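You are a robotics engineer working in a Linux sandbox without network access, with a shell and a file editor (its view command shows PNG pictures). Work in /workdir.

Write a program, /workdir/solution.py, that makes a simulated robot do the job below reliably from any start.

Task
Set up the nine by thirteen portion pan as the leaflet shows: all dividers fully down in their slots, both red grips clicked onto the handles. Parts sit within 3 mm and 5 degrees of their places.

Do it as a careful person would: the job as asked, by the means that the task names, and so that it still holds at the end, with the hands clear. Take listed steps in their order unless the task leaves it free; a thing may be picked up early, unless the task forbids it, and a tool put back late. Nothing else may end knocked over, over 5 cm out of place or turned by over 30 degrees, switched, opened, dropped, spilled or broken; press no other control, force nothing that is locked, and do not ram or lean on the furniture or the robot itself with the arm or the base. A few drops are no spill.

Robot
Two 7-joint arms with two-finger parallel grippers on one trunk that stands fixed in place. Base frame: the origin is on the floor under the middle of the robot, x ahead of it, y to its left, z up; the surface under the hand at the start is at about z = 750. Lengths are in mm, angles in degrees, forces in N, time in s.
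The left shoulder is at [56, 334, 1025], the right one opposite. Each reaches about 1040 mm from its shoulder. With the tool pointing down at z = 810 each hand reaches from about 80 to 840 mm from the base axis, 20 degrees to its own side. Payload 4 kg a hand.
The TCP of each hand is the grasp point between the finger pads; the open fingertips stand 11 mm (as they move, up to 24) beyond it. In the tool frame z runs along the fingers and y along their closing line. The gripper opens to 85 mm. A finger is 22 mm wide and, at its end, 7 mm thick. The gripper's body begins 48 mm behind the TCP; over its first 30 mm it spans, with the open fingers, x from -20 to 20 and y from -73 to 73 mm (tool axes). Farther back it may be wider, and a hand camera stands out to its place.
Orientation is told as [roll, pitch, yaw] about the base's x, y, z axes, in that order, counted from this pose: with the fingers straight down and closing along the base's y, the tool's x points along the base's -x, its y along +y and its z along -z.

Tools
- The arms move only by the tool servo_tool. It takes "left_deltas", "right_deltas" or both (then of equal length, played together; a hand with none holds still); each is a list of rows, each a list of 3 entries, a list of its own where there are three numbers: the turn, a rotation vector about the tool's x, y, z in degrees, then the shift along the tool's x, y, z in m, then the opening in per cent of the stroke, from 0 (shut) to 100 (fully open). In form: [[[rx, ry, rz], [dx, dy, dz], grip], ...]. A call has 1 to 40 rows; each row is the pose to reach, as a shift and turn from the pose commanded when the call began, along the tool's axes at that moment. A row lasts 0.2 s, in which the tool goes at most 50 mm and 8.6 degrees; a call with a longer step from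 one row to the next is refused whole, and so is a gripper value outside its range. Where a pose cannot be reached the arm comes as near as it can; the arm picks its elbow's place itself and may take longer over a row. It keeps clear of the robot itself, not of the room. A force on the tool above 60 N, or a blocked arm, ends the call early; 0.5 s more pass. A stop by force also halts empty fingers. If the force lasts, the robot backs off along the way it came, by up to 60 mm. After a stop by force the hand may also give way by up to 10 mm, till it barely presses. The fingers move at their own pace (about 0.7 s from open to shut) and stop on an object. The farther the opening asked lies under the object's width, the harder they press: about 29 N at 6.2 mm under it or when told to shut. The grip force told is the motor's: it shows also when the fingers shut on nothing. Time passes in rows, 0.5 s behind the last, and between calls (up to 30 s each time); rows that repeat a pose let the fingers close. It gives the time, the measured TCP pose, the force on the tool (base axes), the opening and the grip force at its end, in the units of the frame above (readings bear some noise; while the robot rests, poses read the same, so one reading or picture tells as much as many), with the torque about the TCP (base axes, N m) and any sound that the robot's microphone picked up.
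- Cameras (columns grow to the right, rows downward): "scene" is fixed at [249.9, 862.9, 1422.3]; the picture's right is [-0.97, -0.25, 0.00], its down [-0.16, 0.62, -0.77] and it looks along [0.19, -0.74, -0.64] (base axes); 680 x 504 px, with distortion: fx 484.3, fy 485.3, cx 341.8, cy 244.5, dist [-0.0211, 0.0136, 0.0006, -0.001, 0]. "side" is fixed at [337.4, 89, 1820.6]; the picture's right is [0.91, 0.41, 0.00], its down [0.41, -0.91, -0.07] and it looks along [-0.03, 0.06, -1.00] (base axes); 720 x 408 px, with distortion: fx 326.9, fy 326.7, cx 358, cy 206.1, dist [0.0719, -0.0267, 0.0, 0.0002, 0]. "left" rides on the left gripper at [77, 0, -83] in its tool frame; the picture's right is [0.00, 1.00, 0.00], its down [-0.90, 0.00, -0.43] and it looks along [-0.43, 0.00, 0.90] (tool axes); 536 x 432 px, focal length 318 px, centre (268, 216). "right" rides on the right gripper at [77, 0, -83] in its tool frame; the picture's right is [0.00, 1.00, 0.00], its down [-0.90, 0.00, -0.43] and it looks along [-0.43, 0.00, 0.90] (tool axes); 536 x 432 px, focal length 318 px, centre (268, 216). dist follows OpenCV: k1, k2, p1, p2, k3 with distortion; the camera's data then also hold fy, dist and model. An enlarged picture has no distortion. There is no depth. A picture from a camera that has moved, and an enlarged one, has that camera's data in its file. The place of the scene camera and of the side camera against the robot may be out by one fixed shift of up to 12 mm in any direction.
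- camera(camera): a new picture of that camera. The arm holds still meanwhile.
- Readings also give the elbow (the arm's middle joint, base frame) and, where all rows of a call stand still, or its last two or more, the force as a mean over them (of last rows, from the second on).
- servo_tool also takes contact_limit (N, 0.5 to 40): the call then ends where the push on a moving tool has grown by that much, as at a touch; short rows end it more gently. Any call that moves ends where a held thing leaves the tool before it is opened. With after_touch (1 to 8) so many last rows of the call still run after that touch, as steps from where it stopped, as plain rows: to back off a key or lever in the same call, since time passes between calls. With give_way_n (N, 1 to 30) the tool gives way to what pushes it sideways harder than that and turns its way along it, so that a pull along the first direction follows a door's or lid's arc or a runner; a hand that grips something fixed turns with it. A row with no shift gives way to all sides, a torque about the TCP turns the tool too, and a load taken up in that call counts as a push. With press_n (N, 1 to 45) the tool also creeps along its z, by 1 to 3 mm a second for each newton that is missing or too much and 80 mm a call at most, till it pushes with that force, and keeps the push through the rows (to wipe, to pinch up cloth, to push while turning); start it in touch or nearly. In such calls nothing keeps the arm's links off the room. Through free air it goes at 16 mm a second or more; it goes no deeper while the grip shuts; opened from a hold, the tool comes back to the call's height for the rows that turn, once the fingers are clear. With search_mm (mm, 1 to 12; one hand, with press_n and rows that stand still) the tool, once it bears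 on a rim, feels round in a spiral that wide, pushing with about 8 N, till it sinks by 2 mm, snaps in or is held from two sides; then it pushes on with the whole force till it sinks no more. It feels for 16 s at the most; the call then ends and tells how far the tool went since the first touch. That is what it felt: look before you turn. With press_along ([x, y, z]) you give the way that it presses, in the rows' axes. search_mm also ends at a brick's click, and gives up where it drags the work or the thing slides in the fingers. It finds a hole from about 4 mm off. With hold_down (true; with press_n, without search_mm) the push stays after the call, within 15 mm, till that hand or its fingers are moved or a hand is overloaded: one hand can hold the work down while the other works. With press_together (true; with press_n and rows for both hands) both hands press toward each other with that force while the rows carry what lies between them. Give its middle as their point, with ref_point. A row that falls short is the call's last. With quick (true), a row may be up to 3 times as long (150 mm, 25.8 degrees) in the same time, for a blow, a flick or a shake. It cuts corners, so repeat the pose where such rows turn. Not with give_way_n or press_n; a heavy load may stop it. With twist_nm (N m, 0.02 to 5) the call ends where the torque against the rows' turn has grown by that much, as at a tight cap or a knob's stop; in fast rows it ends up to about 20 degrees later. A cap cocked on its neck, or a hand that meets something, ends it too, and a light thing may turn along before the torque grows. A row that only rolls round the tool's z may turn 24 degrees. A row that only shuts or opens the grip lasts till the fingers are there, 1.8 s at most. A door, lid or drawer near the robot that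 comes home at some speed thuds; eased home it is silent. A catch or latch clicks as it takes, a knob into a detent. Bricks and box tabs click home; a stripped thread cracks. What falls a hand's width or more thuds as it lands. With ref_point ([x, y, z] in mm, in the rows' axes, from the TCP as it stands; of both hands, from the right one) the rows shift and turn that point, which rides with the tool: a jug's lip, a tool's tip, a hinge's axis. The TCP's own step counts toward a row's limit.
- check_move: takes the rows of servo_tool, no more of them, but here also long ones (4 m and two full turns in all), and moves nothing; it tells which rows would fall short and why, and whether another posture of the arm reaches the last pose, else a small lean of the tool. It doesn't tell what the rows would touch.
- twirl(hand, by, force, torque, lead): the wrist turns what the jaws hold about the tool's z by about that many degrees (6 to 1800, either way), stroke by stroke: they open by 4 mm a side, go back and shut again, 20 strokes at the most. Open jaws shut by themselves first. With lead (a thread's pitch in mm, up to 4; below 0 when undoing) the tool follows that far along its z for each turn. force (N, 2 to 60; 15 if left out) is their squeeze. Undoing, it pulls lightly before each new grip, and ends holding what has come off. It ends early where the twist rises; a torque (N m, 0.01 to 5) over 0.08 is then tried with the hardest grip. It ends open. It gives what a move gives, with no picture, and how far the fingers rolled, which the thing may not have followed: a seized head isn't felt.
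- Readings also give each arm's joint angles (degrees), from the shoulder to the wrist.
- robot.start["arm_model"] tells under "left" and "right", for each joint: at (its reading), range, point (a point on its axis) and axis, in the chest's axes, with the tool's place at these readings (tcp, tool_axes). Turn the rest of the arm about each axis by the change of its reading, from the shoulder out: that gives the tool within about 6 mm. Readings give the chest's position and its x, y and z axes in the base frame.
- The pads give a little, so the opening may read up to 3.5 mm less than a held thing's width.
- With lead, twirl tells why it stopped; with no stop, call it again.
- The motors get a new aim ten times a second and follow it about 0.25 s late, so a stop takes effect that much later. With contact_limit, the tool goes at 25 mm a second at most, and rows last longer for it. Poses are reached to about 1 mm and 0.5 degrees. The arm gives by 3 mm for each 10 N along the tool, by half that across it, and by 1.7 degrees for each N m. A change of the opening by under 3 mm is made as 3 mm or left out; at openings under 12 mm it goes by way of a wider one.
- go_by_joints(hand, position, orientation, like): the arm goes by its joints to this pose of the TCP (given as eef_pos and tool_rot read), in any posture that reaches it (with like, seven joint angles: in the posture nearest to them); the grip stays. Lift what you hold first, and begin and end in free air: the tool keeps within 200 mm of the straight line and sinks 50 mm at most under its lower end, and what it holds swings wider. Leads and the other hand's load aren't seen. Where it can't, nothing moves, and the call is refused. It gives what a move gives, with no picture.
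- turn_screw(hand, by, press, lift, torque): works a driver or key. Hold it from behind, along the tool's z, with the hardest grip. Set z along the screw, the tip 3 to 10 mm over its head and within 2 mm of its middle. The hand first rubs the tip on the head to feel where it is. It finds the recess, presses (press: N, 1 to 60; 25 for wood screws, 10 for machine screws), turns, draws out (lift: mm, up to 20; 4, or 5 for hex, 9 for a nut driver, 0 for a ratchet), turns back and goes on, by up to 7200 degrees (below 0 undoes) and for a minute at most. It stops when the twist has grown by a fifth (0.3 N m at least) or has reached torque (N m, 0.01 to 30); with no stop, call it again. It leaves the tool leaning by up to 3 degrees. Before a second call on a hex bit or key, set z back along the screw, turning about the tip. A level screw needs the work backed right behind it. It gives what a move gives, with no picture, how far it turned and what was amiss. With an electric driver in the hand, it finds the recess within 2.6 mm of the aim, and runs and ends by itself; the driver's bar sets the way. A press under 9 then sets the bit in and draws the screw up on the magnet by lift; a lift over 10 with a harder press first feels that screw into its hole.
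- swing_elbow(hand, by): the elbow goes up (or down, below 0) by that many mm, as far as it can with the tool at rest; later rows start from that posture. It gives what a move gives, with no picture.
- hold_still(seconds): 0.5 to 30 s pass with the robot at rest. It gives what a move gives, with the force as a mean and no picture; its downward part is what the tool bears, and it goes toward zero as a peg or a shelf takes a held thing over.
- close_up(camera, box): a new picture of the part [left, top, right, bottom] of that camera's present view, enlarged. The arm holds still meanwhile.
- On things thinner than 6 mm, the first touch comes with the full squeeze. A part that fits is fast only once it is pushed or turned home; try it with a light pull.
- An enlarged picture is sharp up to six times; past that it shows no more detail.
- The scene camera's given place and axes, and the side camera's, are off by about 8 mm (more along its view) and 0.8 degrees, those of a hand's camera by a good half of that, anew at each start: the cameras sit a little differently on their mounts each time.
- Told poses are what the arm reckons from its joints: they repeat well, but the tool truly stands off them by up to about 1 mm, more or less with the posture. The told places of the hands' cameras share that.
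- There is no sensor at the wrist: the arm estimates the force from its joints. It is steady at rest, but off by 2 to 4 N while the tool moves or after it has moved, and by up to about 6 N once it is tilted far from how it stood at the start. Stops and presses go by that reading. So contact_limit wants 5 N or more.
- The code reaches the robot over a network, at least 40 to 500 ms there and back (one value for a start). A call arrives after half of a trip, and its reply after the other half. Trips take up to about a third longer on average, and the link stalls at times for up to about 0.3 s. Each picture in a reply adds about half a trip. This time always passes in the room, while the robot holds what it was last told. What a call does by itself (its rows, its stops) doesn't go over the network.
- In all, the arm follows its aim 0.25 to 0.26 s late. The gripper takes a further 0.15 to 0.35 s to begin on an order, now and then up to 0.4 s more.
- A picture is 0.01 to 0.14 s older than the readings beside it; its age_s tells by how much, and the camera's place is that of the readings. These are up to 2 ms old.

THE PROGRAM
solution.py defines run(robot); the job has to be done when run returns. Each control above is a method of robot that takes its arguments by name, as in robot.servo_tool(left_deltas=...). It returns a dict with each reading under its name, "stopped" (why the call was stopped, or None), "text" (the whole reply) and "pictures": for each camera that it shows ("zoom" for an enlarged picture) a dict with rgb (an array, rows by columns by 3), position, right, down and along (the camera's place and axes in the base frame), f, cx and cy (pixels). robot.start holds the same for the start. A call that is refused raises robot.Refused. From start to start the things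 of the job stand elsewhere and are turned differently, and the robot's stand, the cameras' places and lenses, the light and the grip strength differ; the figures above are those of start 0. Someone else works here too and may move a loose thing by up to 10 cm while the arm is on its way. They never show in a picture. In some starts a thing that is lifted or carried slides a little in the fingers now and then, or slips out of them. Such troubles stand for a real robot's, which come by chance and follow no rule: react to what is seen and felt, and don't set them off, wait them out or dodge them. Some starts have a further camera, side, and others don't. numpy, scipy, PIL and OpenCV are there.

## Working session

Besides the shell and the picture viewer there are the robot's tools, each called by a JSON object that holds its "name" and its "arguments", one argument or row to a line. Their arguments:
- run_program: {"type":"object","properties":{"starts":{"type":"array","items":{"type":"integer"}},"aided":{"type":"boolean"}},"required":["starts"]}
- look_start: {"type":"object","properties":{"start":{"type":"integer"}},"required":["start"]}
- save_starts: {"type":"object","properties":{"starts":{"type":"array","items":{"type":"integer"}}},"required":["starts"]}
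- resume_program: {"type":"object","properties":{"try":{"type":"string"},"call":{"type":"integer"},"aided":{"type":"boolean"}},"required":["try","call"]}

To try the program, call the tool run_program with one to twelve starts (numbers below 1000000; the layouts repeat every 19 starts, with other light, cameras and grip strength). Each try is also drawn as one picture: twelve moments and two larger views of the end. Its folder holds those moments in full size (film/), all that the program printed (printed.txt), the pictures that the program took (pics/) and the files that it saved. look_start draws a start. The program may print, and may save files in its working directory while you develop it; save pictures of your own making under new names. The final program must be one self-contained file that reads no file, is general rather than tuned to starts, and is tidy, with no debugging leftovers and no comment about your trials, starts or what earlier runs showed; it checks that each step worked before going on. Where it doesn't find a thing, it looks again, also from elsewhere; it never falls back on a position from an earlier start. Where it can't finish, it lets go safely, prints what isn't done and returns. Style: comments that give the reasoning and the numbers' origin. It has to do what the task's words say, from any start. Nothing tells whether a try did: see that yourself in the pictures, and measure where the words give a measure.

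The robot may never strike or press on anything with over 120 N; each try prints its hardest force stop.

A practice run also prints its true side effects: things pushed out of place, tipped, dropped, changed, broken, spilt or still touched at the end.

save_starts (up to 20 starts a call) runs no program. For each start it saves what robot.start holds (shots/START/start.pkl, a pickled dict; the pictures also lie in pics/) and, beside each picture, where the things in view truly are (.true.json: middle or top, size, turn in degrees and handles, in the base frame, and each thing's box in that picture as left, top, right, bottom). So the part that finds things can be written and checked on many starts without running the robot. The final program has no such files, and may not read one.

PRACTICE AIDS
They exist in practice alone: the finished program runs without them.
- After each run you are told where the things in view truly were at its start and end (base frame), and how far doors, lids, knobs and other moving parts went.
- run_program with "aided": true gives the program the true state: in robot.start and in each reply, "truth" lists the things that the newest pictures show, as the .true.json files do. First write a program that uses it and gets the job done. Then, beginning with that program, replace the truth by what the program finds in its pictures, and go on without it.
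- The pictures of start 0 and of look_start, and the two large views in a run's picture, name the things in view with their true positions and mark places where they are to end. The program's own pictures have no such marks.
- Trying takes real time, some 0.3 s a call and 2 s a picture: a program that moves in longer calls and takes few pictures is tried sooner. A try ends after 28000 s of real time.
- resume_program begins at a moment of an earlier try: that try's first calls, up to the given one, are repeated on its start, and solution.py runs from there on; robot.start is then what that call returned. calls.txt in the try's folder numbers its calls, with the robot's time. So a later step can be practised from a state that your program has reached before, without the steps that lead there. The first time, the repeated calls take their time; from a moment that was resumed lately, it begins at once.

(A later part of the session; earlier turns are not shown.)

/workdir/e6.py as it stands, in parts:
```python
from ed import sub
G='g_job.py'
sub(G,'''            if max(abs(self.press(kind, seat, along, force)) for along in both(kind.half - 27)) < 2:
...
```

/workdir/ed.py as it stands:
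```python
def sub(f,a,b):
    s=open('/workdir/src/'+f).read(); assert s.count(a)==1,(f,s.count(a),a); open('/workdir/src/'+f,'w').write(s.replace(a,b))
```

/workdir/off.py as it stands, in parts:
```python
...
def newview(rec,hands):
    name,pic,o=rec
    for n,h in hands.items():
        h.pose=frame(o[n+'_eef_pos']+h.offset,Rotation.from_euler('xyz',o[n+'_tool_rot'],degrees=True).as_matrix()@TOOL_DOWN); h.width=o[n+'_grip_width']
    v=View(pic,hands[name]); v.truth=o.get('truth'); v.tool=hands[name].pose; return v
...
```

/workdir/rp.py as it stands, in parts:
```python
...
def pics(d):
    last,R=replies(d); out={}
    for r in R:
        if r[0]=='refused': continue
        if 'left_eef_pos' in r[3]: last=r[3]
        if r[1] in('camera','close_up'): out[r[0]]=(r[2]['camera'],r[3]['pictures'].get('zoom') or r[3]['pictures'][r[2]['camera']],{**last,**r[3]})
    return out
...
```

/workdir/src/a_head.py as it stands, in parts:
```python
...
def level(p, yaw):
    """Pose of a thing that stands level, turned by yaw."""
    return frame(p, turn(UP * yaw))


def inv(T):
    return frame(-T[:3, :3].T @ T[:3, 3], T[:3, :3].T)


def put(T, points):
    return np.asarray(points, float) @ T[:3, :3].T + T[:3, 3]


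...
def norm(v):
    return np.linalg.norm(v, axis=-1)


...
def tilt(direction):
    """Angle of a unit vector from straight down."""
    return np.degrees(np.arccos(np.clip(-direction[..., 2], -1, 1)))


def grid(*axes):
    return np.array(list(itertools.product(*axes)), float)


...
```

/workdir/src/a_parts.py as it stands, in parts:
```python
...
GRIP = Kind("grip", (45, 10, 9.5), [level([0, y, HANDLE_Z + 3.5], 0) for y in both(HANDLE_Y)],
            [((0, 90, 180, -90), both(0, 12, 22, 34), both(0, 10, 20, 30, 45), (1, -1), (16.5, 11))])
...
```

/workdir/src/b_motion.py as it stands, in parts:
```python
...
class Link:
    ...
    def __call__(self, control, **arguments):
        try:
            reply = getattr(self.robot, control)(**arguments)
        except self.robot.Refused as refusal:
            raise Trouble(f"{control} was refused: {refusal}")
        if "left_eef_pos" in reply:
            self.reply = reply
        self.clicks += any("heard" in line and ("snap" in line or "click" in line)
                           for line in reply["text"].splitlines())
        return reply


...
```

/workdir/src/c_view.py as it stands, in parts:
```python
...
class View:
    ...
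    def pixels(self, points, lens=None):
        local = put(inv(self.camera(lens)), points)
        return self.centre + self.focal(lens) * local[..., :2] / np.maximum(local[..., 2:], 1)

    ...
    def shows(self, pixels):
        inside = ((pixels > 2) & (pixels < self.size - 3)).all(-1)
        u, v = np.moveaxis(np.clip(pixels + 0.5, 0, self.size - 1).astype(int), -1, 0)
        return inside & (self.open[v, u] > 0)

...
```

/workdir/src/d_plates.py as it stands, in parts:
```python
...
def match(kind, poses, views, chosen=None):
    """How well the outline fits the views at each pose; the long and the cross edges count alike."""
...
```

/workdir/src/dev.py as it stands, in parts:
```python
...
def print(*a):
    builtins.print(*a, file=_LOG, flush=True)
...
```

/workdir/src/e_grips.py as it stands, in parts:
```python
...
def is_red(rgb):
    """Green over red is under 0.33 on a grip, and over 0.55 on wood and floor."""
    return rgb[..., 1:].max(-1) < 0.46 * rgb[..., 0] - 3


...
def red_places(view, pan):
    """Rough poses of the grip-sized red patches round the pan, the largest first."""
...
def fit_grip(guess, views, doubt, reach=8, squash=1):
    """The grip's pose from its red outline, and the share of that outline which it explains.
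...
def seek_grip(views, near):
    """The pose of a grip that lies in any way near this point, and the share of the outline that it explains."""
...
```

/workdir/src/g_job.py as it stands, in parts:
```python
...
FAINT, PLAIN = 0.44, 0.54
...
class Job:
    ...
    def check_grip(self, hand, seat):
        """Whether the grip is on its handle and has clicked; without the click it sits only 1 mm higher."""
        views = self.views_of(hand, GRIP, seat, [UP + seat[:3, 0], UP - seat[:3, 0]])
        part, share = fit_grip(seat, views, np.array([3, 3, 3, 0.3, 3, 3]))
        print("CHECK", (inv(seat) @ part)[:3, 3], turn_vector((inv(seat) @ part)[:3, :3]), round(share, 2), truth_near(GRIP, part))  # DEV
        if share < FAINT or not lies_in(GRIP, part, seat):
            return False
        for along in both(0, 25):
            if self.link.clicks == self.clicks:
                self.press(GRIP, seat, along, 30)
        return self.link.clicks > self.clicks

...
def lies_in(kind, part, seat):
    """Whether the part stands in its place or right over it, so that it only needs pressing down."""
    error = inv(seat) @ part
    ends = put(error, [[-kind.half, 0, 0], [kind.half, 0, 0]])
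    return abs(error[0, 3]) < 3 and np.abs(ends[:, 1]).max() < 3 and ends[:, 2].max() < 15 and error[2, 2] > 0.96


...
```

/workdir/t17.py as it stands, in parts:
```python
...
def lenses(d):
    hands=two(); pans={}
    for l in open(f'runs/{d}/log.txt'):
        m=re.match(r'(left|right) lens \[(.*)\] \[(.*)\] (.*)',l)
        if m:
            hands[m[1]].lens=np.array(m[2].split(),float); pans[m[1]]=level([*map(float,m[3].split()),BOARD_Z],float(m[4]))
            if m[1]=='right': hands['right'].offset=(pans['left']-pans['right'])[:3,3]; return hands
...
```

View /workdir/v/a.png

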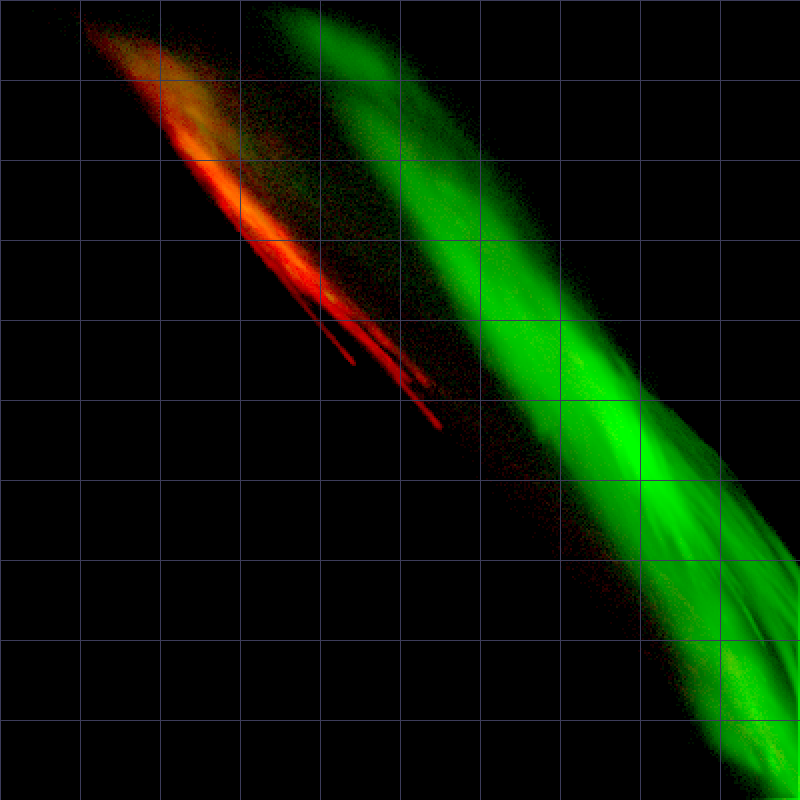

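```bash
cd /workdir && cat > t29.py <<'EOF'
from t17 import *
import io,contextlib
# all recorded SEEN grip / CHECK groups: share and error
res=[]
for d in sorted(glob.glob('runs/01[4-9]_*')):
    d=d[5:]
    try: P=pics(d); hands=lenses(d)
    except Exception as e: continue
    if hands is None: continue
    cams=[]
    for l in open(f'runs/{d}/log.txt'):
        m=re.match(r'\s+#(\d+) (\S+) (\S+)',l)
        if m and m[2]=='close_up': cams.append(int(m[1]))
        if m and m[2]=='camera': cams=[]
        if l.startswith('SEEN grip') or l.startswith('CHECK'):
            cs=cams[-3:] if l[0]=='S' else cams[-2:]
            if not cs: continue
            views=[newview(P[c],hands) for c in cs]
            c=views[0]; ts=[t for v in views for t in (v.truth or []) if 'grip' in t['name']]
            if not ts: continue
            t=min(ts,key=lambda t:norm(views[0].pixels(np.array(t['centre']))-c.size/2))
            with contextlib.redirect_stdout(io.StringIO()):
                if l[0]=='S': p,s=seek_grip(views,np.array(t['centre'])+[4,-4,3])
                else:
                    if t['tilt']>4: continue
                    p,s=fit_grip(level(np.array(t['centre'])+[1,1,0],t['yaw']+90),views,np.array([3,3,3,.3,3,3]))
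            e=norm(p[:3,3]-t['centre']); a=abs(tilt(-p[:3,2])-t['tilt']); res.append((l[0]=='S',s,e,a))
            if e>3.5 or a>12 or s<.6: print(d,l[:5],cs,round(s,2),round(e,1),round(tilt(-p[:3,2])),t['tilt'],flush=True)
res=np.array(res,float)
for k in (1,0): r=res[res[:,0]==k]; print(len(r),'share',np.percentile(r[:,1],[0,5,50]),'err',np.percentile(r[:,2],[50,95,100]))
EOF
cp -r src old/src_019
(time python t29.py > v/before.txt 2>&1) 2>&1 | grep real &
sleep 3
python - <<'EOF'
from ed import sub
sub('e_grips.py','''    """Green over red is under 0.33 on a grip, and over 0.55 on wood and floor."""
    return rgb[..., 1:].max(-1) < 0.46 * rgb[..., 0] - 3
''','''    """A grip has about as much blue as green, also where strong light turns it pink; wood has far more green."""
    red, green, blue = np.moveaxis(rgb, -1, 0)
    return (green < 0.27 * red + 0.66 * blue - 2) & (np.maximum(green, blue) < 0.66 * red - 6)
''')
EOF
python t29.py > v/after.txt 2>&1; wait; cat v/before.txt; echo; cat v/after.txt
```

```text
real	5m28.260s
014_start100 SEEN  [486, 488, 490] 0.58 0.9 1 0
014_start101 SEEN  [349, 351, 353] 0.59 1.4 4 0
014_start102 SEEN  [424, 426, 428] 0.79 3.8 1 0
014_start105 SEEN  [439, 441, 443] 0.57 1.0 3 0
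014_start105 SEEN  [449, 451, 453] 0.57 0.9 3 0
014_start105 SEEN  [482, 484, 487] 0.6 1.4 1 0
015_start110 SEEN  [519, 521, 523] 0.82 2.6 83 101
015_start110 SEEN  [543, 545, 547] 0.78 2.8 83 101
015_start110 SEEN  [553, 555] 0.81 1.4 86 101
015_start110 SEEN  [565, 567, 571] 0.79 2.6 83 101
015_start110 SEEN  [577, 579] 0.83 1.5 86 101
017_start116 CHECK [509, 511] 0.65 4.5 1 0
017_start117 CHECK [528, 530] 0.59 2.6 0 0
019_start121 SEEN  [483, 485, 487] 0.48 1.2 0 0
019_start121 SEEN  [493, 495, 497] 0.46 0.9 0 0
019_start121 SEEN  [503, 505, 507] 0.45 0.8 1 0
019_start121 SEEN  [513, 515, 517] 0.45 0.9 1 0
019_start121 CHECK [550, 552] 0.47 2.6 1 0
019_start121 CHECK [585, 587] 0.47 3.1 0 0
019_start122 SEEN  [456, 458, 460] 0.6 1.6 2 0
019_start122 SEEN  [475, 477, 479] 0.67 0.5 87 101
019_start122 SEEN  [487, 489, 491] 0.64 0.7 86 101
019_start122 CHECK [558, 560] 0.54 2.4 0 0
019_start123 SEEN  [425, 427, 429] 0.38 36.2 92 0
112 share [0.38 0.57 0.77] err [ 1.44  2.48 36.15]
38 share [0.47 0.53 0.82] err [2.13 3.35 4.54]

014_start100 SEEN  [486, 488, 490] 0.58 0.9 1 0
014_start102 SEEN  [424, 426, 428] 0.79 3.8 2 0
015_start110 SEEN  [519, 521, 523] 0.83 2.6 83 101
015_start110 SEEN  [543, 545, 547] 0.78 2.8 83 101
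015_start110 SEEN  [553, 555] 0.81 1.4 86 101
015_start110 SEEN  [565, 567, 571] 0.79 2.6 83 101
015_start110 SEEN  [577, 579] 0.83 1.5 86 101
017_start116 CHECK [509, 511] 0.65 4.6 1 0
017_start117 CHECK [528, 530] 0.59 2.6 0 0
019_start122 SEEN  [475, 477, 479] 0.66 0.5 86 101
019_start122 CHECK [558, 560] 0.52 2.4 0 0
112 share [0.58 0.63 0.78] err [1.44 2.37 3.76]
38 share [0.52 0.64 0.83] err [2.09 3.33 4.61]
```

```bash
cd /workdir && python - <<'EOF'
from ed import sub
sub('g_job.py','if share < FAINT or not lies_in(GRIP, part, seat):','if share < 0.3 or not lies_in(GRIP, part, seat):')
sub('g_job.py','return abs(error[0, 3]) < 3 and','return abs(error[0, 3]) < 5 and')
EOF
cat > t30.py <<'EOF'
from t17 import *
bad=0;N=0;miss=0;M=0
for d in sorted(glob.glob('runs/01[4-9]_*')):
    d=d[5:]
    try: P=pics(d); hands=lenses(d)
    except Exception as e: continue
    if hands is None: continue
    for n,rec in P.items():
        if rec[1]['f']>330: continue
        o=rec[2]; name=rec[0]
        if o[name+'_eef_pos'][2]<1070 or n<30: continue
        v=newview(rec,hands)
        pans=[t for t in (v.truth or []) if 'pan' in t['name']]
        if not pans: continue
        pan=level([*pans[0]['centre'][:2],762],0)
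        gs=[np.array(t['centre']) for t in v.truth if 'grip' in t['name']]
        found=red_places(v,pan)
        for p in found:
            N+=1
            if not gs or min(norm((g-p[:3,3])[:2]) for g in gs)>30: bad+=1; print('false',d,n,put(inv(pan),p[:3,3]),[put(inv(pan),g) for g in gs])
        for g in gs:
            px=v.pixels(g)
            if g[2]<830 and v.shows(v.pixels(g+grid((-45,0,45),(-45,0,45),[0]))).all():
                M+=1
                if not found or min(norm((g-p[:3,3])[:2]) for p in found)>30: miss+=1; print('missed',d,n,put(inv(pan),g))
print(bad,N,miss,M)
EOF
python t30.py | tail -30
```

```text
false 015_start108 299 [-143.32  103.13    9.5 ] [array([-173.,   78.,    9.]), array([-210.,  -42.,    9.])]
missed 015_start111 509 [-189.   98.    9.]
missed 015_start111 511 [-189.   98.    9.]
false 017_start115 312 [-225.03  -15.62    9.5 ] [array([-218.,   16.,    9.]), array([-185., -107.,    9.])]
false 017_start117 381 [-180.7   -63.48    9.5 ] [array([-210.,   86.,    9.]), array([-197.,  -89.,    9.])]
false 017_start117 385 [-174.64  -65.86    9.5 ] [array([-210.,   86.,    9.]), array([-197.,  -89.,    9.])]
false 018_start119 353 [-191.56   11.04    9.5 ] [array([-181.,   44.,    9.]), array([-196., -146.,    9.])]
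missed 018_start119 353 [-181.   44.    9.]
missed 018_start119 357 [-181.   44.    9.]
false 019_start120 311 [-189.07   78.31    9.5 ] [array([-209.,  101.,    9.]), array([-177.,  -53.,    9.])]
false 019_start125 149 [-181.76   78.4     9.5 ] [array([-183.,  133.,    9.]), array([-163., -131.,    9.])]
missed 019_start125 149 [-183.  133.    9.]
false 019_start125 374 [-180.1    94.63    9.5 ] [array([-183.,  133.,    9.]), array([-163., -131.,    9.])]
missed 019_start125 374 [-183.  133.    9.]
8 650 6 572
```

```bash
cd /workdir && cat src/b_motion.py
```

```text
# ---------------------------------------------------------------- the arms

WRIST_BACK = 310.0                # from the TCP back to the wrist's middle (arm_model)
UPPER_ARM, FOREARM = 421.0, 314.0
SPAN = (275.0, 705.0)             # shoulder to wrist that the elbow's range allows with ease
CARRY_Z = RACK_TOP + 25           # a load passes over all the parts, even if it sags in the fingers
TRAVEL_Z = RACK_TOP + 90          # empty fingers also pass over a part that lies askew
# Balls that enclose hand and wrist: x, y, z in the tool's frame, and radius.
HAND_BALLS = np.array([[0, 32, -5, 28], [0, -32, -5, 28], [0, 48, -65, 32], [0, -48, -65, 32], [77, 0, -95, 32],
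                       [0, 0, -120, 62], [0, 0, -180, 70], [0, 0, -245, 55], [0, 0, -310, 55]], float)
HAND_CORNERS = np.concatenate(gripper_pieces(20))


def backed(T, by):
    """The tool's pose, drawn back along its fingers."""
    return T @ frame([0, 0, -by])


class Link:
    """Makes the calls and keeps the newest readings, which both hands share."""

    def __init__(self, robot):
        self.robot, self.reply = robot, robot.start
        self.clicks = 0

    def __call__(self, control, **arguments):
        try:
            reply = getattr(self.robot, control)(**arguments)
        except self.robot.Refused as refusal:
            raise Trouble(f"{control} was refused: {refusal}")
        if "left_eef_pos" in reply:
            self.reply = reply
        self.clicks += any("heard" in line and ("snap" in line or "click" in line)
                           for line in reply["text"].splitlines())
        return reply


class Hand:
    def __init__(self, link, name):
        self.link, self.name = link, name
        self.side = 1 if name == "left" else -1
        self.shoulder = np.array([60.0, 330.0 * self.side, 1025.0])
        self.other = None
        self.offset = np.zeros(3)     # brings this arm's told places into line with the other's
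        self.lens = np.zeros(7)       # the camera's mounting error, see View
        self.aim = self.pose          # the commanded pose, from which the rows count
        self.opening = STROKE         # the commanded opening
        self.load = None              # the kind of part in the fingers,
        self.hold = None              # how they hold it,
        self.held = None              # and its pose in the tool's frame

    def reading(self, name):
        return self.link.reply[f"{self.name}_{name}"]

    @property
    def pose(self):
        R = Rotation.from_euler("xyz", self.reading("tool_rot"), degrees=True).as_matrix()
        return frame(self.reading("eef_pos") + self.offset, R @ TOOL_DOWN)

    @property
    def home(self):
        """Beside the work, out of the other arm's way; a load stays over the table."""
        return frame([450, 450 * self.side, 1060] if self.load else [420, 600 * self.side, 1060], pointing(180))

    @property
    def width(self):
        return self.reading("grip_width")

    # ---- reach; these take one pose or an array of poses

    def to_wrist(self, T):
        return T[..., :3, 3] - WRIST_BACK * T[..., :3, 2] - self.shoulder

    def to_elbow(self, T):
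        """From the shoulder to the elbow, with the elbow up."""
        reach = self.to_wrist(T)
        size = norm(reach)[..., None]
        along = np.minimum((UPPER_ARM ** 2 - FOREARM ** 2 + size ** 2) / (2 * size), UPPER_ARM)
        square = unit(np.cross(np.cross(reach, UP), reach))
        return along * unit(reach) + np.sqrt(UPPER_ARM ** 2 - along ** 2) * square

    def roll(self, T):
        """About the last joint's angle; its range is +-175."""
        x, z = T[..., :3, 0], T[..., :3, 2]
        upright = x + x[..., 2:] / np.maximum(1 - z[..., 2:], 1e-3) * (z - UP)  # x, once z is swung straight down
        return wrap(180 + self.side * (bearing(self.to_wrist(T)) - bearing(-upright)))

    def bend(self, T):
        """The wrist's angle; below 0 it is bent backwards, and on the way there it may flip over."""
        upper, z = self.to_elbow(T), T[..., :3, 2]
        fore = unit(self.to_wrist(T) - upper)
        inwards = (np.cross(np.cross(upper, fore), fore) * z).sum(-1)
        return np.copysign(np.degrees(np.arccos(np.clip((fore * z).sum(-1), -1, 1))), inwards + 1e-9)

    def strain(self, T):
        """By how much (mm or degrees) the pose is out of easy reach; 0 if it is not."""
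        reach = norm(self.to_wrist(T))
        return np.max([0 * reach, SPAN[0] - reach, reach - SPAN[1], np.abs(self.bend(T)) - 108,
                       np.abs(self.roll(T)) - 150 + 0.4 * tilt(T[..., :3, 2])], 0)

    def balls(self, T=None):
        """Balls that enclose arm and load as they stand, or as they would at T."""
        pose = self.pose if T is None else T
        elbow = np.array(self.reading("elbow")) if T is None else self.shoulder + self.to_elbow(T)
        arm = np.r_[np.linspace(self.shoulder, elbow, 7), np.linspace(elbow, self.shoulder + self.to_wrist(pose), 6)]
        load = put(pose @ self.held, np.linspace(-X, X, 9) * self.load.half) if self.load else np.zeros((0, 3))
        return (np.r_[put(pose, HAND_BALLS[:, :3]), arm, load],
                np.r_[HAND_BALLS[:, 3], np.full(len(arm), 55), np.full(len(load), 25)])

    def keeps_clear(self, tool):
        """Whether the hand can get to this pose while the other one is parked."""
        return self.room([tool, self.raised(backed(tool, 55))], self.other.home) > 25

    def room(self, poses, other_at=None):
        """The least distance from the other arm over these poses."""
        theirs, their_radii = self.other.balls(other_at)
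        return min((norm(mine[:, None] - theirs) - radii[:, None] - their_radii).min()
                   for mine, radii in map(self.balls, poses))

    # ---- moves

    def row(self, T):
        step = inv(self.aim) @ T
        return [turn_vector(step[:3, :3]).tolist(), (step[:3, 3] / 1000).tolist(),
                float(np.clip(self.opening / STROKE * 100, 0, 100))]

    def can_reach(self, way):
        rows = [self.row(T) for T in way[::-1][::len(way) // 30 + 1][::-1]]
        return "fall short" not in self.link("check_move", **{self.name + "_deltas": rows})["text"]

    def move(self, *goals, opening=None, step=40, swing=8, rest=0, **options):
        """Goes through the goals in straight lines. False if it was stopped or fell short."""
        if opening is not None:
            self.opening = opening
        way = path([self.aim, *(goals or [self.aim])], step, swing)
        way += way[-1:] * rest
        for first in range(0, len(way), 40):
            part = way[first:first + 40]
            reply = self.link("servo_tool", **{self.name + "_deltas": [self.row(T) for T in part]}, **options)
            # After a stop, at the end of its reach or while it presses, the robot aims at where the tool is.
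            ended = reply["stopped"] or f"{self.name} hand out of reach" in reply["text"]
            self.aim = self.pose if ended or "press_n" in options else part[-1]
            self.check_load()
            self.other.check_load()
            if ended:
                return False
        return True

    def check_load(self):
        gone = f"({self.name} hand): the held thing left" in self.link.reply["text"]
        if self.load and (gone or self.width < (self.hold.width + self.hold.closed) / 2 - 0.2):
            name, self.load, self.aim = self.load.name, None, self.pose
            raise Dropped(f"a {name} slipped out of the {self.name} hand", self)

    def go(self, *goals, **options):
        """A move through free air, which has to arrive."""
        for _ in range(3):
            self.move(*goals, **options)
            distance, angle = gap(goals[-1], self.pose)
            there = distance < 3 and angle < 2.5 and not self.link.reply["stopped"]
            # Poses are reached to 1 mm; more than that is left over from a touch, where the arm gave way.
            if not there or (distance > 1.3 and options.get("rest")):
                self.aim = self.pose
            if there:
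                return
            if self.link.reply["stopped"] or distance > 40:
                break
            goals, options = goals[-1:], dict(step=10, swing=3, rest=2)
        raise Trouble(f"the {self.name} hand did not get to {np.round(goals[-1][:3, 3])}")

    def raised(self, T):
        """T, lifted till hand and load are clear of all that stands on the board."""
        corners = np.r_[HAND_CORNERS, put(self.held, self.load.corners)] if self.load else HAND_CORNERS
        return shifted(T, UP * max(0, (CARRY_Z if self.load else TRAVEL_Z) - put(T, corners)[:, 2].min()))

    def way_to(self, goal):
        """Up, across and down to the goal, with the wrist's roll inside its range."""
        stops = [self.raised(self.aim), self.raised(goal)]
        rolls = self.roll(np.array(stops[:1] + path(stops, 60, 20)))
        if np.abs(np.diff(rolls)).max() > 180:
            # The short way round crosses the joint's stop: go through the middle of its range.
            middle = (stops[0][:3, 3] + stops[1][:3, 3]) / 2
            ahead = bearing(middle - self.shoulder) + 180
            stops[1:1] = [frame(middle, pointing(ahead - self.side * 0.4 * roll)) for roll in rolls[[0, -1]]]
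        way = [self.raised(T) for T in stops[:1] + path(stops, 29, 5.9)] + [goal]
        return [T for T, before in zip(way, [self.aim] + way) if max(gap(T, before)) > 0.01] or [goal]

    def travel(self, goal, **options):
        if self.wound and not self.load:
            self.park()
        # Even a parked arm may lean its elbow inwards.
        for hand, give_way in ((self.other, Hand.park), (self, Hand.park), (self.other, Hand.unwind)):
            if self.crowded(goal) and not hand.load:
                give_way(hand)
        if self.crowded(goal):
            raise Trouble(f"the other arm is in the way of the {self.name} one")
        self.go(*self.way_to(goal), **options)

    def visit(self, goal):
        """Takes the open hand to a place to look from; False if it can't get there."""
        try:
            self.travel(goal, opening=STROKE, rest=1)
        except Dropped:
            raise
        except Trouble:
            self.park()
            return False
        return True

    def crowded(self, goal):
        """Whether the way leads too near the other arm; the robot doesn't keep the two apart."""
        return self.room(self.way_to(goal)) < min(20, self.room([self.aim]) - 5)

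    @property
    def wound(self):
        """Close to the shoulder the first and third joints wind against each other, towards their stops."""
        q = self.reading("joint angles")
        return q[1] < 0 or abs(q[0]) > 100 or abs(q[2]) > 85 or abs(q[4]) > 110

    @property
    def parked(self):
        return gap(self.aim, self.home)[0] < 5

    def park(self):
        if not self.parked:
            if self.crowded(self.home):
                # Draw back along the fingers and outwards before turning.
                self.move(self.raised(shifted(backed(self.aim, 40), Y * self.side * 100)))
            self.move(*self.way_to(self.home))
        if not self.parked or (self.wound and not self.load):
            self.unwind()

    def unwind(self):
        """Home by the joints, into the plain elbow-up posture for which strain() holds."""
        plain = np.array([-bearing(self.to_wrist(self.home)) * self.side, 15, 0, 90, 0, 75, self.roll(self.home)])
        if not self.go_by_joints(self.home, plain):
            # A wide change of posture takes the tool too far off its line for one call.
            for q in np.linspace(self.reading("joint angles"), plain, 5)[1:-1]:
                stop = self.pose_at(q)
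                self.go_by_joints(shifted(stop, UP * max(0, self.home[2, 3] - stop[2, 3])), q)
            if not self.go_by_joints(self.home, plain) and not self.parked:
                raise Trouble(f"the {self.name} arm can't get back")

    def go_by_joints(self, goal, like):
        try:
            self.link("go_by_joints", hand=self.name, position=(goal[:3, 3] - self.offset).tolist(), like=like.tolist(),
                      orientation=Rotation.from_matrix(goal[:3, :3] @ TOOL_DOWN).as_euler("xyz", degrees=True).tolist())
        except Trouble:
            return False
        self.aim = goal if max(gap(goal, self.pose)) < 3 else self.pose
        self.check_load()
        return self.aim is goal

    def pose_at(self, q):
        """The tool's pose at these joint angles."""
        model = self.link.robot.start["arm_model"][self.name]
        T = frame(UP * self.shoulder[2])
        for by, point, axis in zip(q - model["at"], np.array(model["point"]), np.array(model["axis"])):
            T = T @ frame(point, turn(axis * by)) @ frame(-point)
        return T @ frame(model["tcp"], np.transpose(model["tool_axes"]))

    # ---- pictures

    def picture(self):
        return View(self.link("camera", camera=self.name)["pictures"][self.name], self)

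    def close_up(self, points):
        """An enlarged picture of these points."""
        local = put(inv(self.pose @ CAMERA), points)
        pixels = PICTURE / 2 + FOCAL * local[:, :2] / np.maximum(local[:, 2:], 1)
        shape = PICTURE / PICTURE[1]
        half = np.clip((np.ptp(pixels, axis=0) / shape).max(), PICTURE[1] / 5, PICTURE[1]) / 2 * shape
        middle = np.clip((pixels.max(0) + pixels.min(0)) / 2, half, PICTURE - half)
        box = [int(v) for v in np.r_[middle - half, middle + half]]
        return View(self.link("close_up", camera=self.name, box=box)["pictures"]["zoom"], self)


def path(stops, step, swing):
    """Poses along straight lines through the stops, at most step mm and swing degrees apart."""
    poses = []
    for start, goal in zip(stops, stops[1:]):
        distance, angle = gap(start, goal)
        count = int(max(1, np.ceil(distance / step), np.ceil(angle / swing)))
        by = turn_vector(start[:3, :3].T @ goal[:3, :3])
        poses += [frame(start[:3, 3] + (goal[:3, 3] - start[:3, 3]) * k / count,
                        start[:3, :3] @ turn(by * k / count)) for k in range(1, count + 1)]
    return poses


def eye_pose(position, yaw, lean=0):
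    """Tool pose with the camera at the position, looking lean degrees from straight down."""
    R = pointing(yaw, CAMERA_LEAN - lean)
    return frame(position - R @ CAMERA[:3, 3], R)
```

```bash
cd /workdir && cat src/d_plates.py src/d_seek.py
```

```text
# ---------------------------------------------------------------- the dividers
# The dividers mirror what is round them, so only their edges can be relied on.

def variants(pose, steps):
    """The pose, nudged by each row of steps."""
    moves = np.tile(np.eye(4), (len(steps), 1, 1))
    moves[:, :3, 3] = steps[:, :3]
    moves[:, :3, :3] = Rotation.from_rotvec(steps[:, 3:], degrees=True).as_matrix()
    return pose @ moves


def edge_strength(view, pixels, along):
    """0 to 1: how plainly an edge runs through each pixel in that direction; grain gives about 0.1."""
    slopes = sample(view.slopes, pixels)
    across = norm(slopes[..., :3] * along[..., 1:] - slopes[..., 3:] * along[..., :1])
    other = norm(slopes[..., :3] * along[..., :1] + slopes[..., 3:] * along[..., 1:])
    clear = np.maximum(across - other, 0)
    return clear / (clear + 0.3)


def broadside(poses, view):
    """0 to 1: how much of its face each divider shows; seen edge-on, its outline is a single line."""
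    facing = np.abs((unit(view.eye - poses[:, :3, 3]) * poses[:, :3, 1]).sum(1))
    return np.clip(facing / 0.3 - 0.3, 0, 1)[:, None]


def outline_support(kind, poses, view, chosen):
    """For each pose and chosen point of the outline: the edge strength there, and its weight."""
    local = (inv(view.camera()) @ poses).astype(np.float32)
    R, t = local[:, :3, :3].transpose(0, 2, 1), local[:, None, :3, 3]
    outward = kind.outward[chosen].astype(np.float32)
    points = kind.points[chosen].astype(np.float32) @ R + t
    tangents = np.cross(outward, Y).astype(np.float32) @ R
    to_face = -HALF_THICK * R[:, 1:2] * np.sign((R[:, 1:2] * t).sum(-1, keepdims=True))
    along = unit(tangents[..., :2] * points[..., 2:] - points[..., :2] * tangents[..., 2:])
    near, far = (np.float32(view.focal()) * p[..., :2] / np.maximum(p[..., 2:], 1) + view.centre.astype(np.float32)
                 for p in (points + to_face, points - to_face))
    # Where the 2 mm rim of the sheet faces the camera, it shows a second edge.
    rim_shows = ((outward @ R) * points).sum(-1) < 0
    strength = edge_strength(view, near, along)
    strength = np.where(rim_shows, (strength + edge_strength(view, far, along)) / 2, strength)
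    return strength, view.shows(near) * np.where(kind.lengthwise[chosen], 1, broadside(poses, view))


def match(kind, poses, views, chosen=None):
    """How well the outline fits the views at each pose; the long and the cross edges count alike."""
    if chosen is None:
        return (match(kind, poses, views, kind.lengthwise) + match(kind, poses, views, ~kind.lengthwise)) / 2
    scores = []
    for first in range(0, len(poses), 2000):
        found = [outline_support(kind, poses[first:first + 2000], view, chosen) for view in views]
        total = sum((strength * seen).sum(1) for strength, seen in found)
        count = sum(seen.sum(1) for _, seen in found)
        scores.append(total / np.maximum(count, 0.4 * len(kind.points[chosen]) * len(views)))
    return np.concatenate(scores)


def refine(kind, pose, views, spread, rounds=10, count=120):
    """Climbs to the best match near the pose; spread is the first step size in its six freedoms."""
    random = np.random.default_rng(0)
    middle, cloud = np.zeros(6), random.normal(size=(count, 6)) * spread
    for _ in range(rounds):
        steps = middle + cloud
        steps[0] = middle
        # Of equal matches, the one nearer to the given pose wins.
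        scores = match(kind, variants(pose, steps), views) - 0.002 * ((steps / np.maximum(spread, 1e-6)) ** 2).sum(1)
        best = steps[np.argsort(-scores)[:count // 8]]
        cloud = random.normal(size=(count, len(best))) @ (best - middle) / np.sqrt(len(best))
        middle = best.mean(0)
    pose = nudged(pose, middle)
    return pose, match(kind, pose[None], views)[0]


def polish(kind, pose, views, doubt, chosen=slice(None)):
    """Fits the outline to the edges within two pixels; doubt is how far the pose may be off."""
    points, outward, d = kind.points[chosen], kind.outward[chosen], np.zeros(6)
    offsets = span(-2.5, 2.5, 0.25)
    for _ in range(3):
        at, edges = nudged(pose, d), []
        for view in views:
            eye = put(inv(at), view.eye)
            face, rim_shows = Y * HALF_THICK * np.sign(eye[1]), ((eye - points) * outward).sum(1) > 0
            local = np.r_[points + face, points[rim_shows] - face]
            tangents = np.cross(np.r_[outward, outward[rim_shows]], Y)
            pixels, normals = view.normals(put(at, local), tangents @ at[:3, :3].T)
            slopes = sample(view.slopes, pixels[:, None] + offsets[:, None] * normals[:, None])
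            across = norm(slopes[..., :3] * normals[:, None, :1] + slopes[..., 3:] * normals[:, None, 1:])
            place, height = peaks(across * np.exp(-offsets ** 2 / 12), offsets)
            weight = view.shows(pixels) * np.clip(height - 0.15, 0, 0.6) / 0.6
            edges.append((view, local, pixels + place[:, None] * normals, normals, weight))

        def residuals(step):
            moved = nudged(pose, d + step)
            return np.concatenate([((view.pixels(put(moved, local)) - pixels) * normals).sum(1) * weight
                                   for view, local, pixels, normals, weight in edges] + [0.6 * (d + step) / doubt])

        d = d + least_squares(residuals, np.zeros(6), loss="cauchy", f_scale=0.5, max_nfev=8).x
    return nudged(pose, d)


def leaders(steps, scores, apart, count):
    """Indices of the best steps that differ from each other by more than apart."""
    chosen = []
    for k in np.argsort(-scores)[:4000]:
        if all((np.abs(steps[k] - steps[j]) > apart).any() for j in chosen):
            chosen.append(k)
            if len(chosen) == count:
                break
    return chosen


def fit_in_plane(kind, guess, views, slide=8, sink=10, pivot=6):
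    """A divider whose plane is known, as in the fingers or in a slot: its pose and the match."""
    swing = np.degrees(0.8 / kind.half)  # moves the ends by less than a pixel
    steps = grid([0], [0], span(-sink, sink, 0.7), [0], span(-pivot, pivot, swing), [0])
    scores = match(kind, variants(guess, steps), views, kind.lengthwise)
    tries, chosen = [], slice(None) if slide else kind.lengthwise
    for k in leaders(steps, scores, [1, 1, 2, 1, 3 * swing, 1], 6):
        poses = variants(nudged(guess, steps[k]), grid(span(-slide, slide, 0.5), *[[0]] * 5))
        totals = match(kind, poses, views, None if slide else chosen)
        tries.append((totals.max(), poses[totals.argmax()]))
    tries.sort(key=lambda item: -item[0])
    fits = np.array([polish(kind, pose, views, np.array([2, 0.5, 2, 0.3, 1, 0.05]), chosen) for _, pose in tries[:3]])
    scores = match(kind, fits, views, None if slide else chosen)
    return fits[scores.argmax()], scores.max()


def standing(view, kind, pan):
    """Poses of the dividers of this kind that stand upright outside the pan, nearest to it first.

    From above, their top edges mirror the ceiling: thin lines that are much bluer than the wood.
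    """
    size = 620
    origin = view.on_level(view.centre, RACK_TOP)[:2] - size / 2
    cool = cv2.GaussianBlur(view.rgb[..., 2] - 0.5 * view.rgb[..., 0], (0, 0), 0.6)  # about 0 on wood
    ridge = cv2.morphologyEx(cool, cv2.MORPH_TOPHAT, np.ones((7, 7), np.uint8))
    lines, valid = view.from_above(np.clip(ridge / 16 - 0.3, 0, 1), origin, (size, size), 1.0, RACK_TOP)
    lines *= valid
    outline = put(pan, np.array([[1, 1, 0], [1, -1, 0], [-1, -1, 0], [-1, 1, 0]]) * [RIM[0] + 8, RIM[1] + 8, 0])
    cv2.fillConvexPoly(lines, np.rint(outline[:, 1::-1] - origin[::-1]).astype(np.int32), 0)
    end, found = int(kind.half) - 2, []
    for yaw in span(-40, 40, 0.8):
        turned = cv2.warpAffine(lines, cv2.getRotationMatrix2D((size / 2, size / 2), -yaw, 1), (size, size))
        # The line has to be there all along, and to stop at both ends.
        whole, piece = cv2.blur(turned, (3, 2 * end + 1)), cv2.blur(turned, (3, 21))
        ends = [np.roll(piece, s * (end - 10), 0) - np.roll(piece, s * (end + 11), 0) for s in (-1, 1)]
        score = np.minimum(np.minimum(*ends), whole) * 0.5 + (sum(ends) + 2 * whole) / 8
        best = score.max(0)
        for column in np.flatnonzero((best > 0.62) & (best == ndimage.maximum_filter1d(best, 15))):
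            place = turn(UP * yaw) @ [score[:, column].argmax() - size / 2, column - size / 2, 0]
            found.append((best[column], level(place + [*(origin + size / 2), RACK_TOP - HALF_HEIGHT], yaw)))
    poses = []
    for _, pose in sorted(found, key=lambda item: -item[0]):
        if all(abs(put(inv(other), pose[:3, 3])[1]) > 12 for other in poses):
            poses.append(pose)
    return sorted(poses, key=lambda pose: abs(put(inv(pose), pan[:3, 3])[1]))



def fit_held(kind, tool, guess, views):
    """A divider in the fingers, which it may have slid or pivoted between: its pose and the match."""
    pads = tool @ frame(UP * 15)
    steps = grid([0], [0], span(-10, 10, 1), [0], span(-20, 20, 0.5), [0])
    poses = variants(pads, steps) @ inv(pads) @ guess
    scores = match(kind, poses, views, kind.lengthwise) - 0.002 * norm(steps)
    fits = []
    for k in leaders(steps, scores, [1, 1, 2, 1, 2, 1], 4):
        slides = variants(poses[k], grid(span(-20, 20, 1), *[[0]] * 5))
        fits.append(refine(kind, slides[match(kind, slides, views).argmax()], views, np.array([1, 1, 1, 2, 0.4, 0.4]), 7, 80))
    return max(fits, key=lambda fit: fit[1])

def segments(view):
    """The straight edges in a picture, as the rays through their two ends."""
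    root = np.sqrt(view.rgb + 4)
    images = (root.mean(2) * 15.5, np.clip(100 + 30 * (root[..., 0] - root[..., 2]), 0, 255))
    found = [cv2.createLineSegmentDetector().detect(image.astype(np.uint8))[0] for image in images]
    ends = np.concatenate([np.zeros((0, 2, 2))] + [lines.reshape(-1, 2, 2) for lines in found if lines is not None])
    return view.rays(ends[(norm(ends[:, 0] - ends[:, 1]) > 28) & view.shows(ends.mean(1))])


def edges_in_space(views, near):
    """Middles and directions of the lines near this point that two of the views have in common."""
    lines = []
    for (first, rays), (second, others) in itertools.combinations([(view, segments(view)) for view in views], 2):
        # Each edge and its camera span a plane; the ends of the one are carried onto the plane of the other.
        planes, other_planes = (unit(np.cross(r[:, 0], r[:, 1])) for r in (rays, others))
        i, j = np.nonzero(np.abs(planes @ other_planes.T) < np.cos(np.radians(12)))
        depths = (other_planes[j] @ (second.eye - first.eye))[:, None] / (rays[i] * other_planes[j, None]).sum(-1)
        ends = first.eye + rays[i] * depths[..., None]
        along = unit(others[j, 1] - others[j, 0])[:, None]
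        here, there = (np.sort((r * along).sum(-1), 1) for r in (unit(ends - second.eye), others[j]))
        shared = np.minimum(here[:, 1], there[:, 1]) - np.maximum(here[:, 0], there[:, 0])
        good = ((shared * FOCAL > 20) & (depths > 0).all(1) & (norm(ends.mean(1) - near) < 300)
                & (ends[..., 2] > TABLE_Z - 5).all(1) & (np.abs(ends[..., 2] - near[2]) < 130).all(1))
        lines.append(np.stack([ends.mean(1), unit(ends[:, 1] - ends[:, 0])], 1)[good])
    return np.concatenate(lines)


def line_support(views, middles, directions, places, weights):
    """The mean edge strength at these places along each line; the views count with their weights."""
    points = (middles[:, None] + directions[:, None] * places[:, None]).astype(np.float32)
    total, count = 0, 0
    for view, weight in zip(views, weights):
        pixels = view.pixels(points)
        seen = view.shows(pixels) * weight
        total, count = total + seen * edge_strength(view, pixels, unit(np.gradient(pixels, axis=1))), count + seen
    return total / np.maximum(count, 0.6 * len(views))


def long_edges(kind, views, near):
    """The plainest edges that are as long as the divider, as poses with x along them."""
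    middles, directions = edges_in_space(views, near).transpose(1, 0, 2)
    places = span(-2.4, 2.4, 1 / 15) * kind.half
    support = line_support(views, middles, directions, places, np.ones(len(views)))
    # The edges of board and table run on past both ends.
    window = np.r_[[-0.025] * 6, 0, [1 / 31] * 31, 0, [-0.025] * 6]
    support = ndimage.correlate1d(support, window, 1, mode="constant")
    middles, scores = middles + directions * places[support.argmax(1), None], support.max(1)
    edges = []
    while scores.size and scores.max() > 0.2 and len(edges) < 30:
        k = scores.argmax()
        across = unit(np.cross(UP + 0.01 * Y, directions[k]))
        edges.append(frame(middles[k], np.array([directions[k], across, np.cross(directions[k], across)]).T))
        ends = middles[:, None] + directions[:, None] * [[-60], [60]] - middles[k]
        scores = scores * (norm(np.cross(ends, directions[k])).max(1) > 3.5)
    return edges


def seek_divider(kind, plain_views, rough, known):
    """The pose of a divider that lies in any way near the rough one, and its match.

    The edges of the known boxes are left out, for a wall of the pan looks much like a divider.
    """
    views = [view.without_edges(known) for view in plain_views]
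    sheets, rolls = [], span(0, 358.5, 1.5)
    for edge in long_edges(kind, views, rough[:3, 3]):
        # The other long edge lies anywhere round the first, even on a known one, but not under the table.
        poses = variants(edge, grid([0], [0], [0], rolls, [0], [0])) @ frame(UP * HALF_HEIGHT)
        others = poses[:, :3, 3] + poses[:, :3, 2] * HALF_HEIGHT
        second = line_support(plain_views, others, poses[:, :3, 0], np.linspace(-1, 1, 31) * kind.half,
                              [broadside(poses, view) for view in views]).mean(1) * (others[:, 2] > TABLE_Z - 5)
        sheets += [poses[k] for k in leaders(rolls[:, None], second, 7, 6)]
    tries = []
    for sheet in sheets:
        # The ends and notches are slid along both.
        poses = variants(sheet, grid(span(-50, 50, 1), [0], [0], (0, 180), [0], [0]))
        pose = poses[match(kind, poses, views, ~kind.lengthwise).argmax()]
        tries.append((match(kind, pose[None], views)[0], pose))
    spread = np.array([1, 1, 1, 2, 0.4, 0.4])
    fits = [refine(kind, pose, views, spread, 7, 80) for _, pose in sorted(tries, key=lambda item: -item[0])[:8]]
    pose, score = max(fits + [(rough, 0)], key=lambda fit: fit[1])
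    return polish(kind, pose, plain_views, spread / 2), score
```

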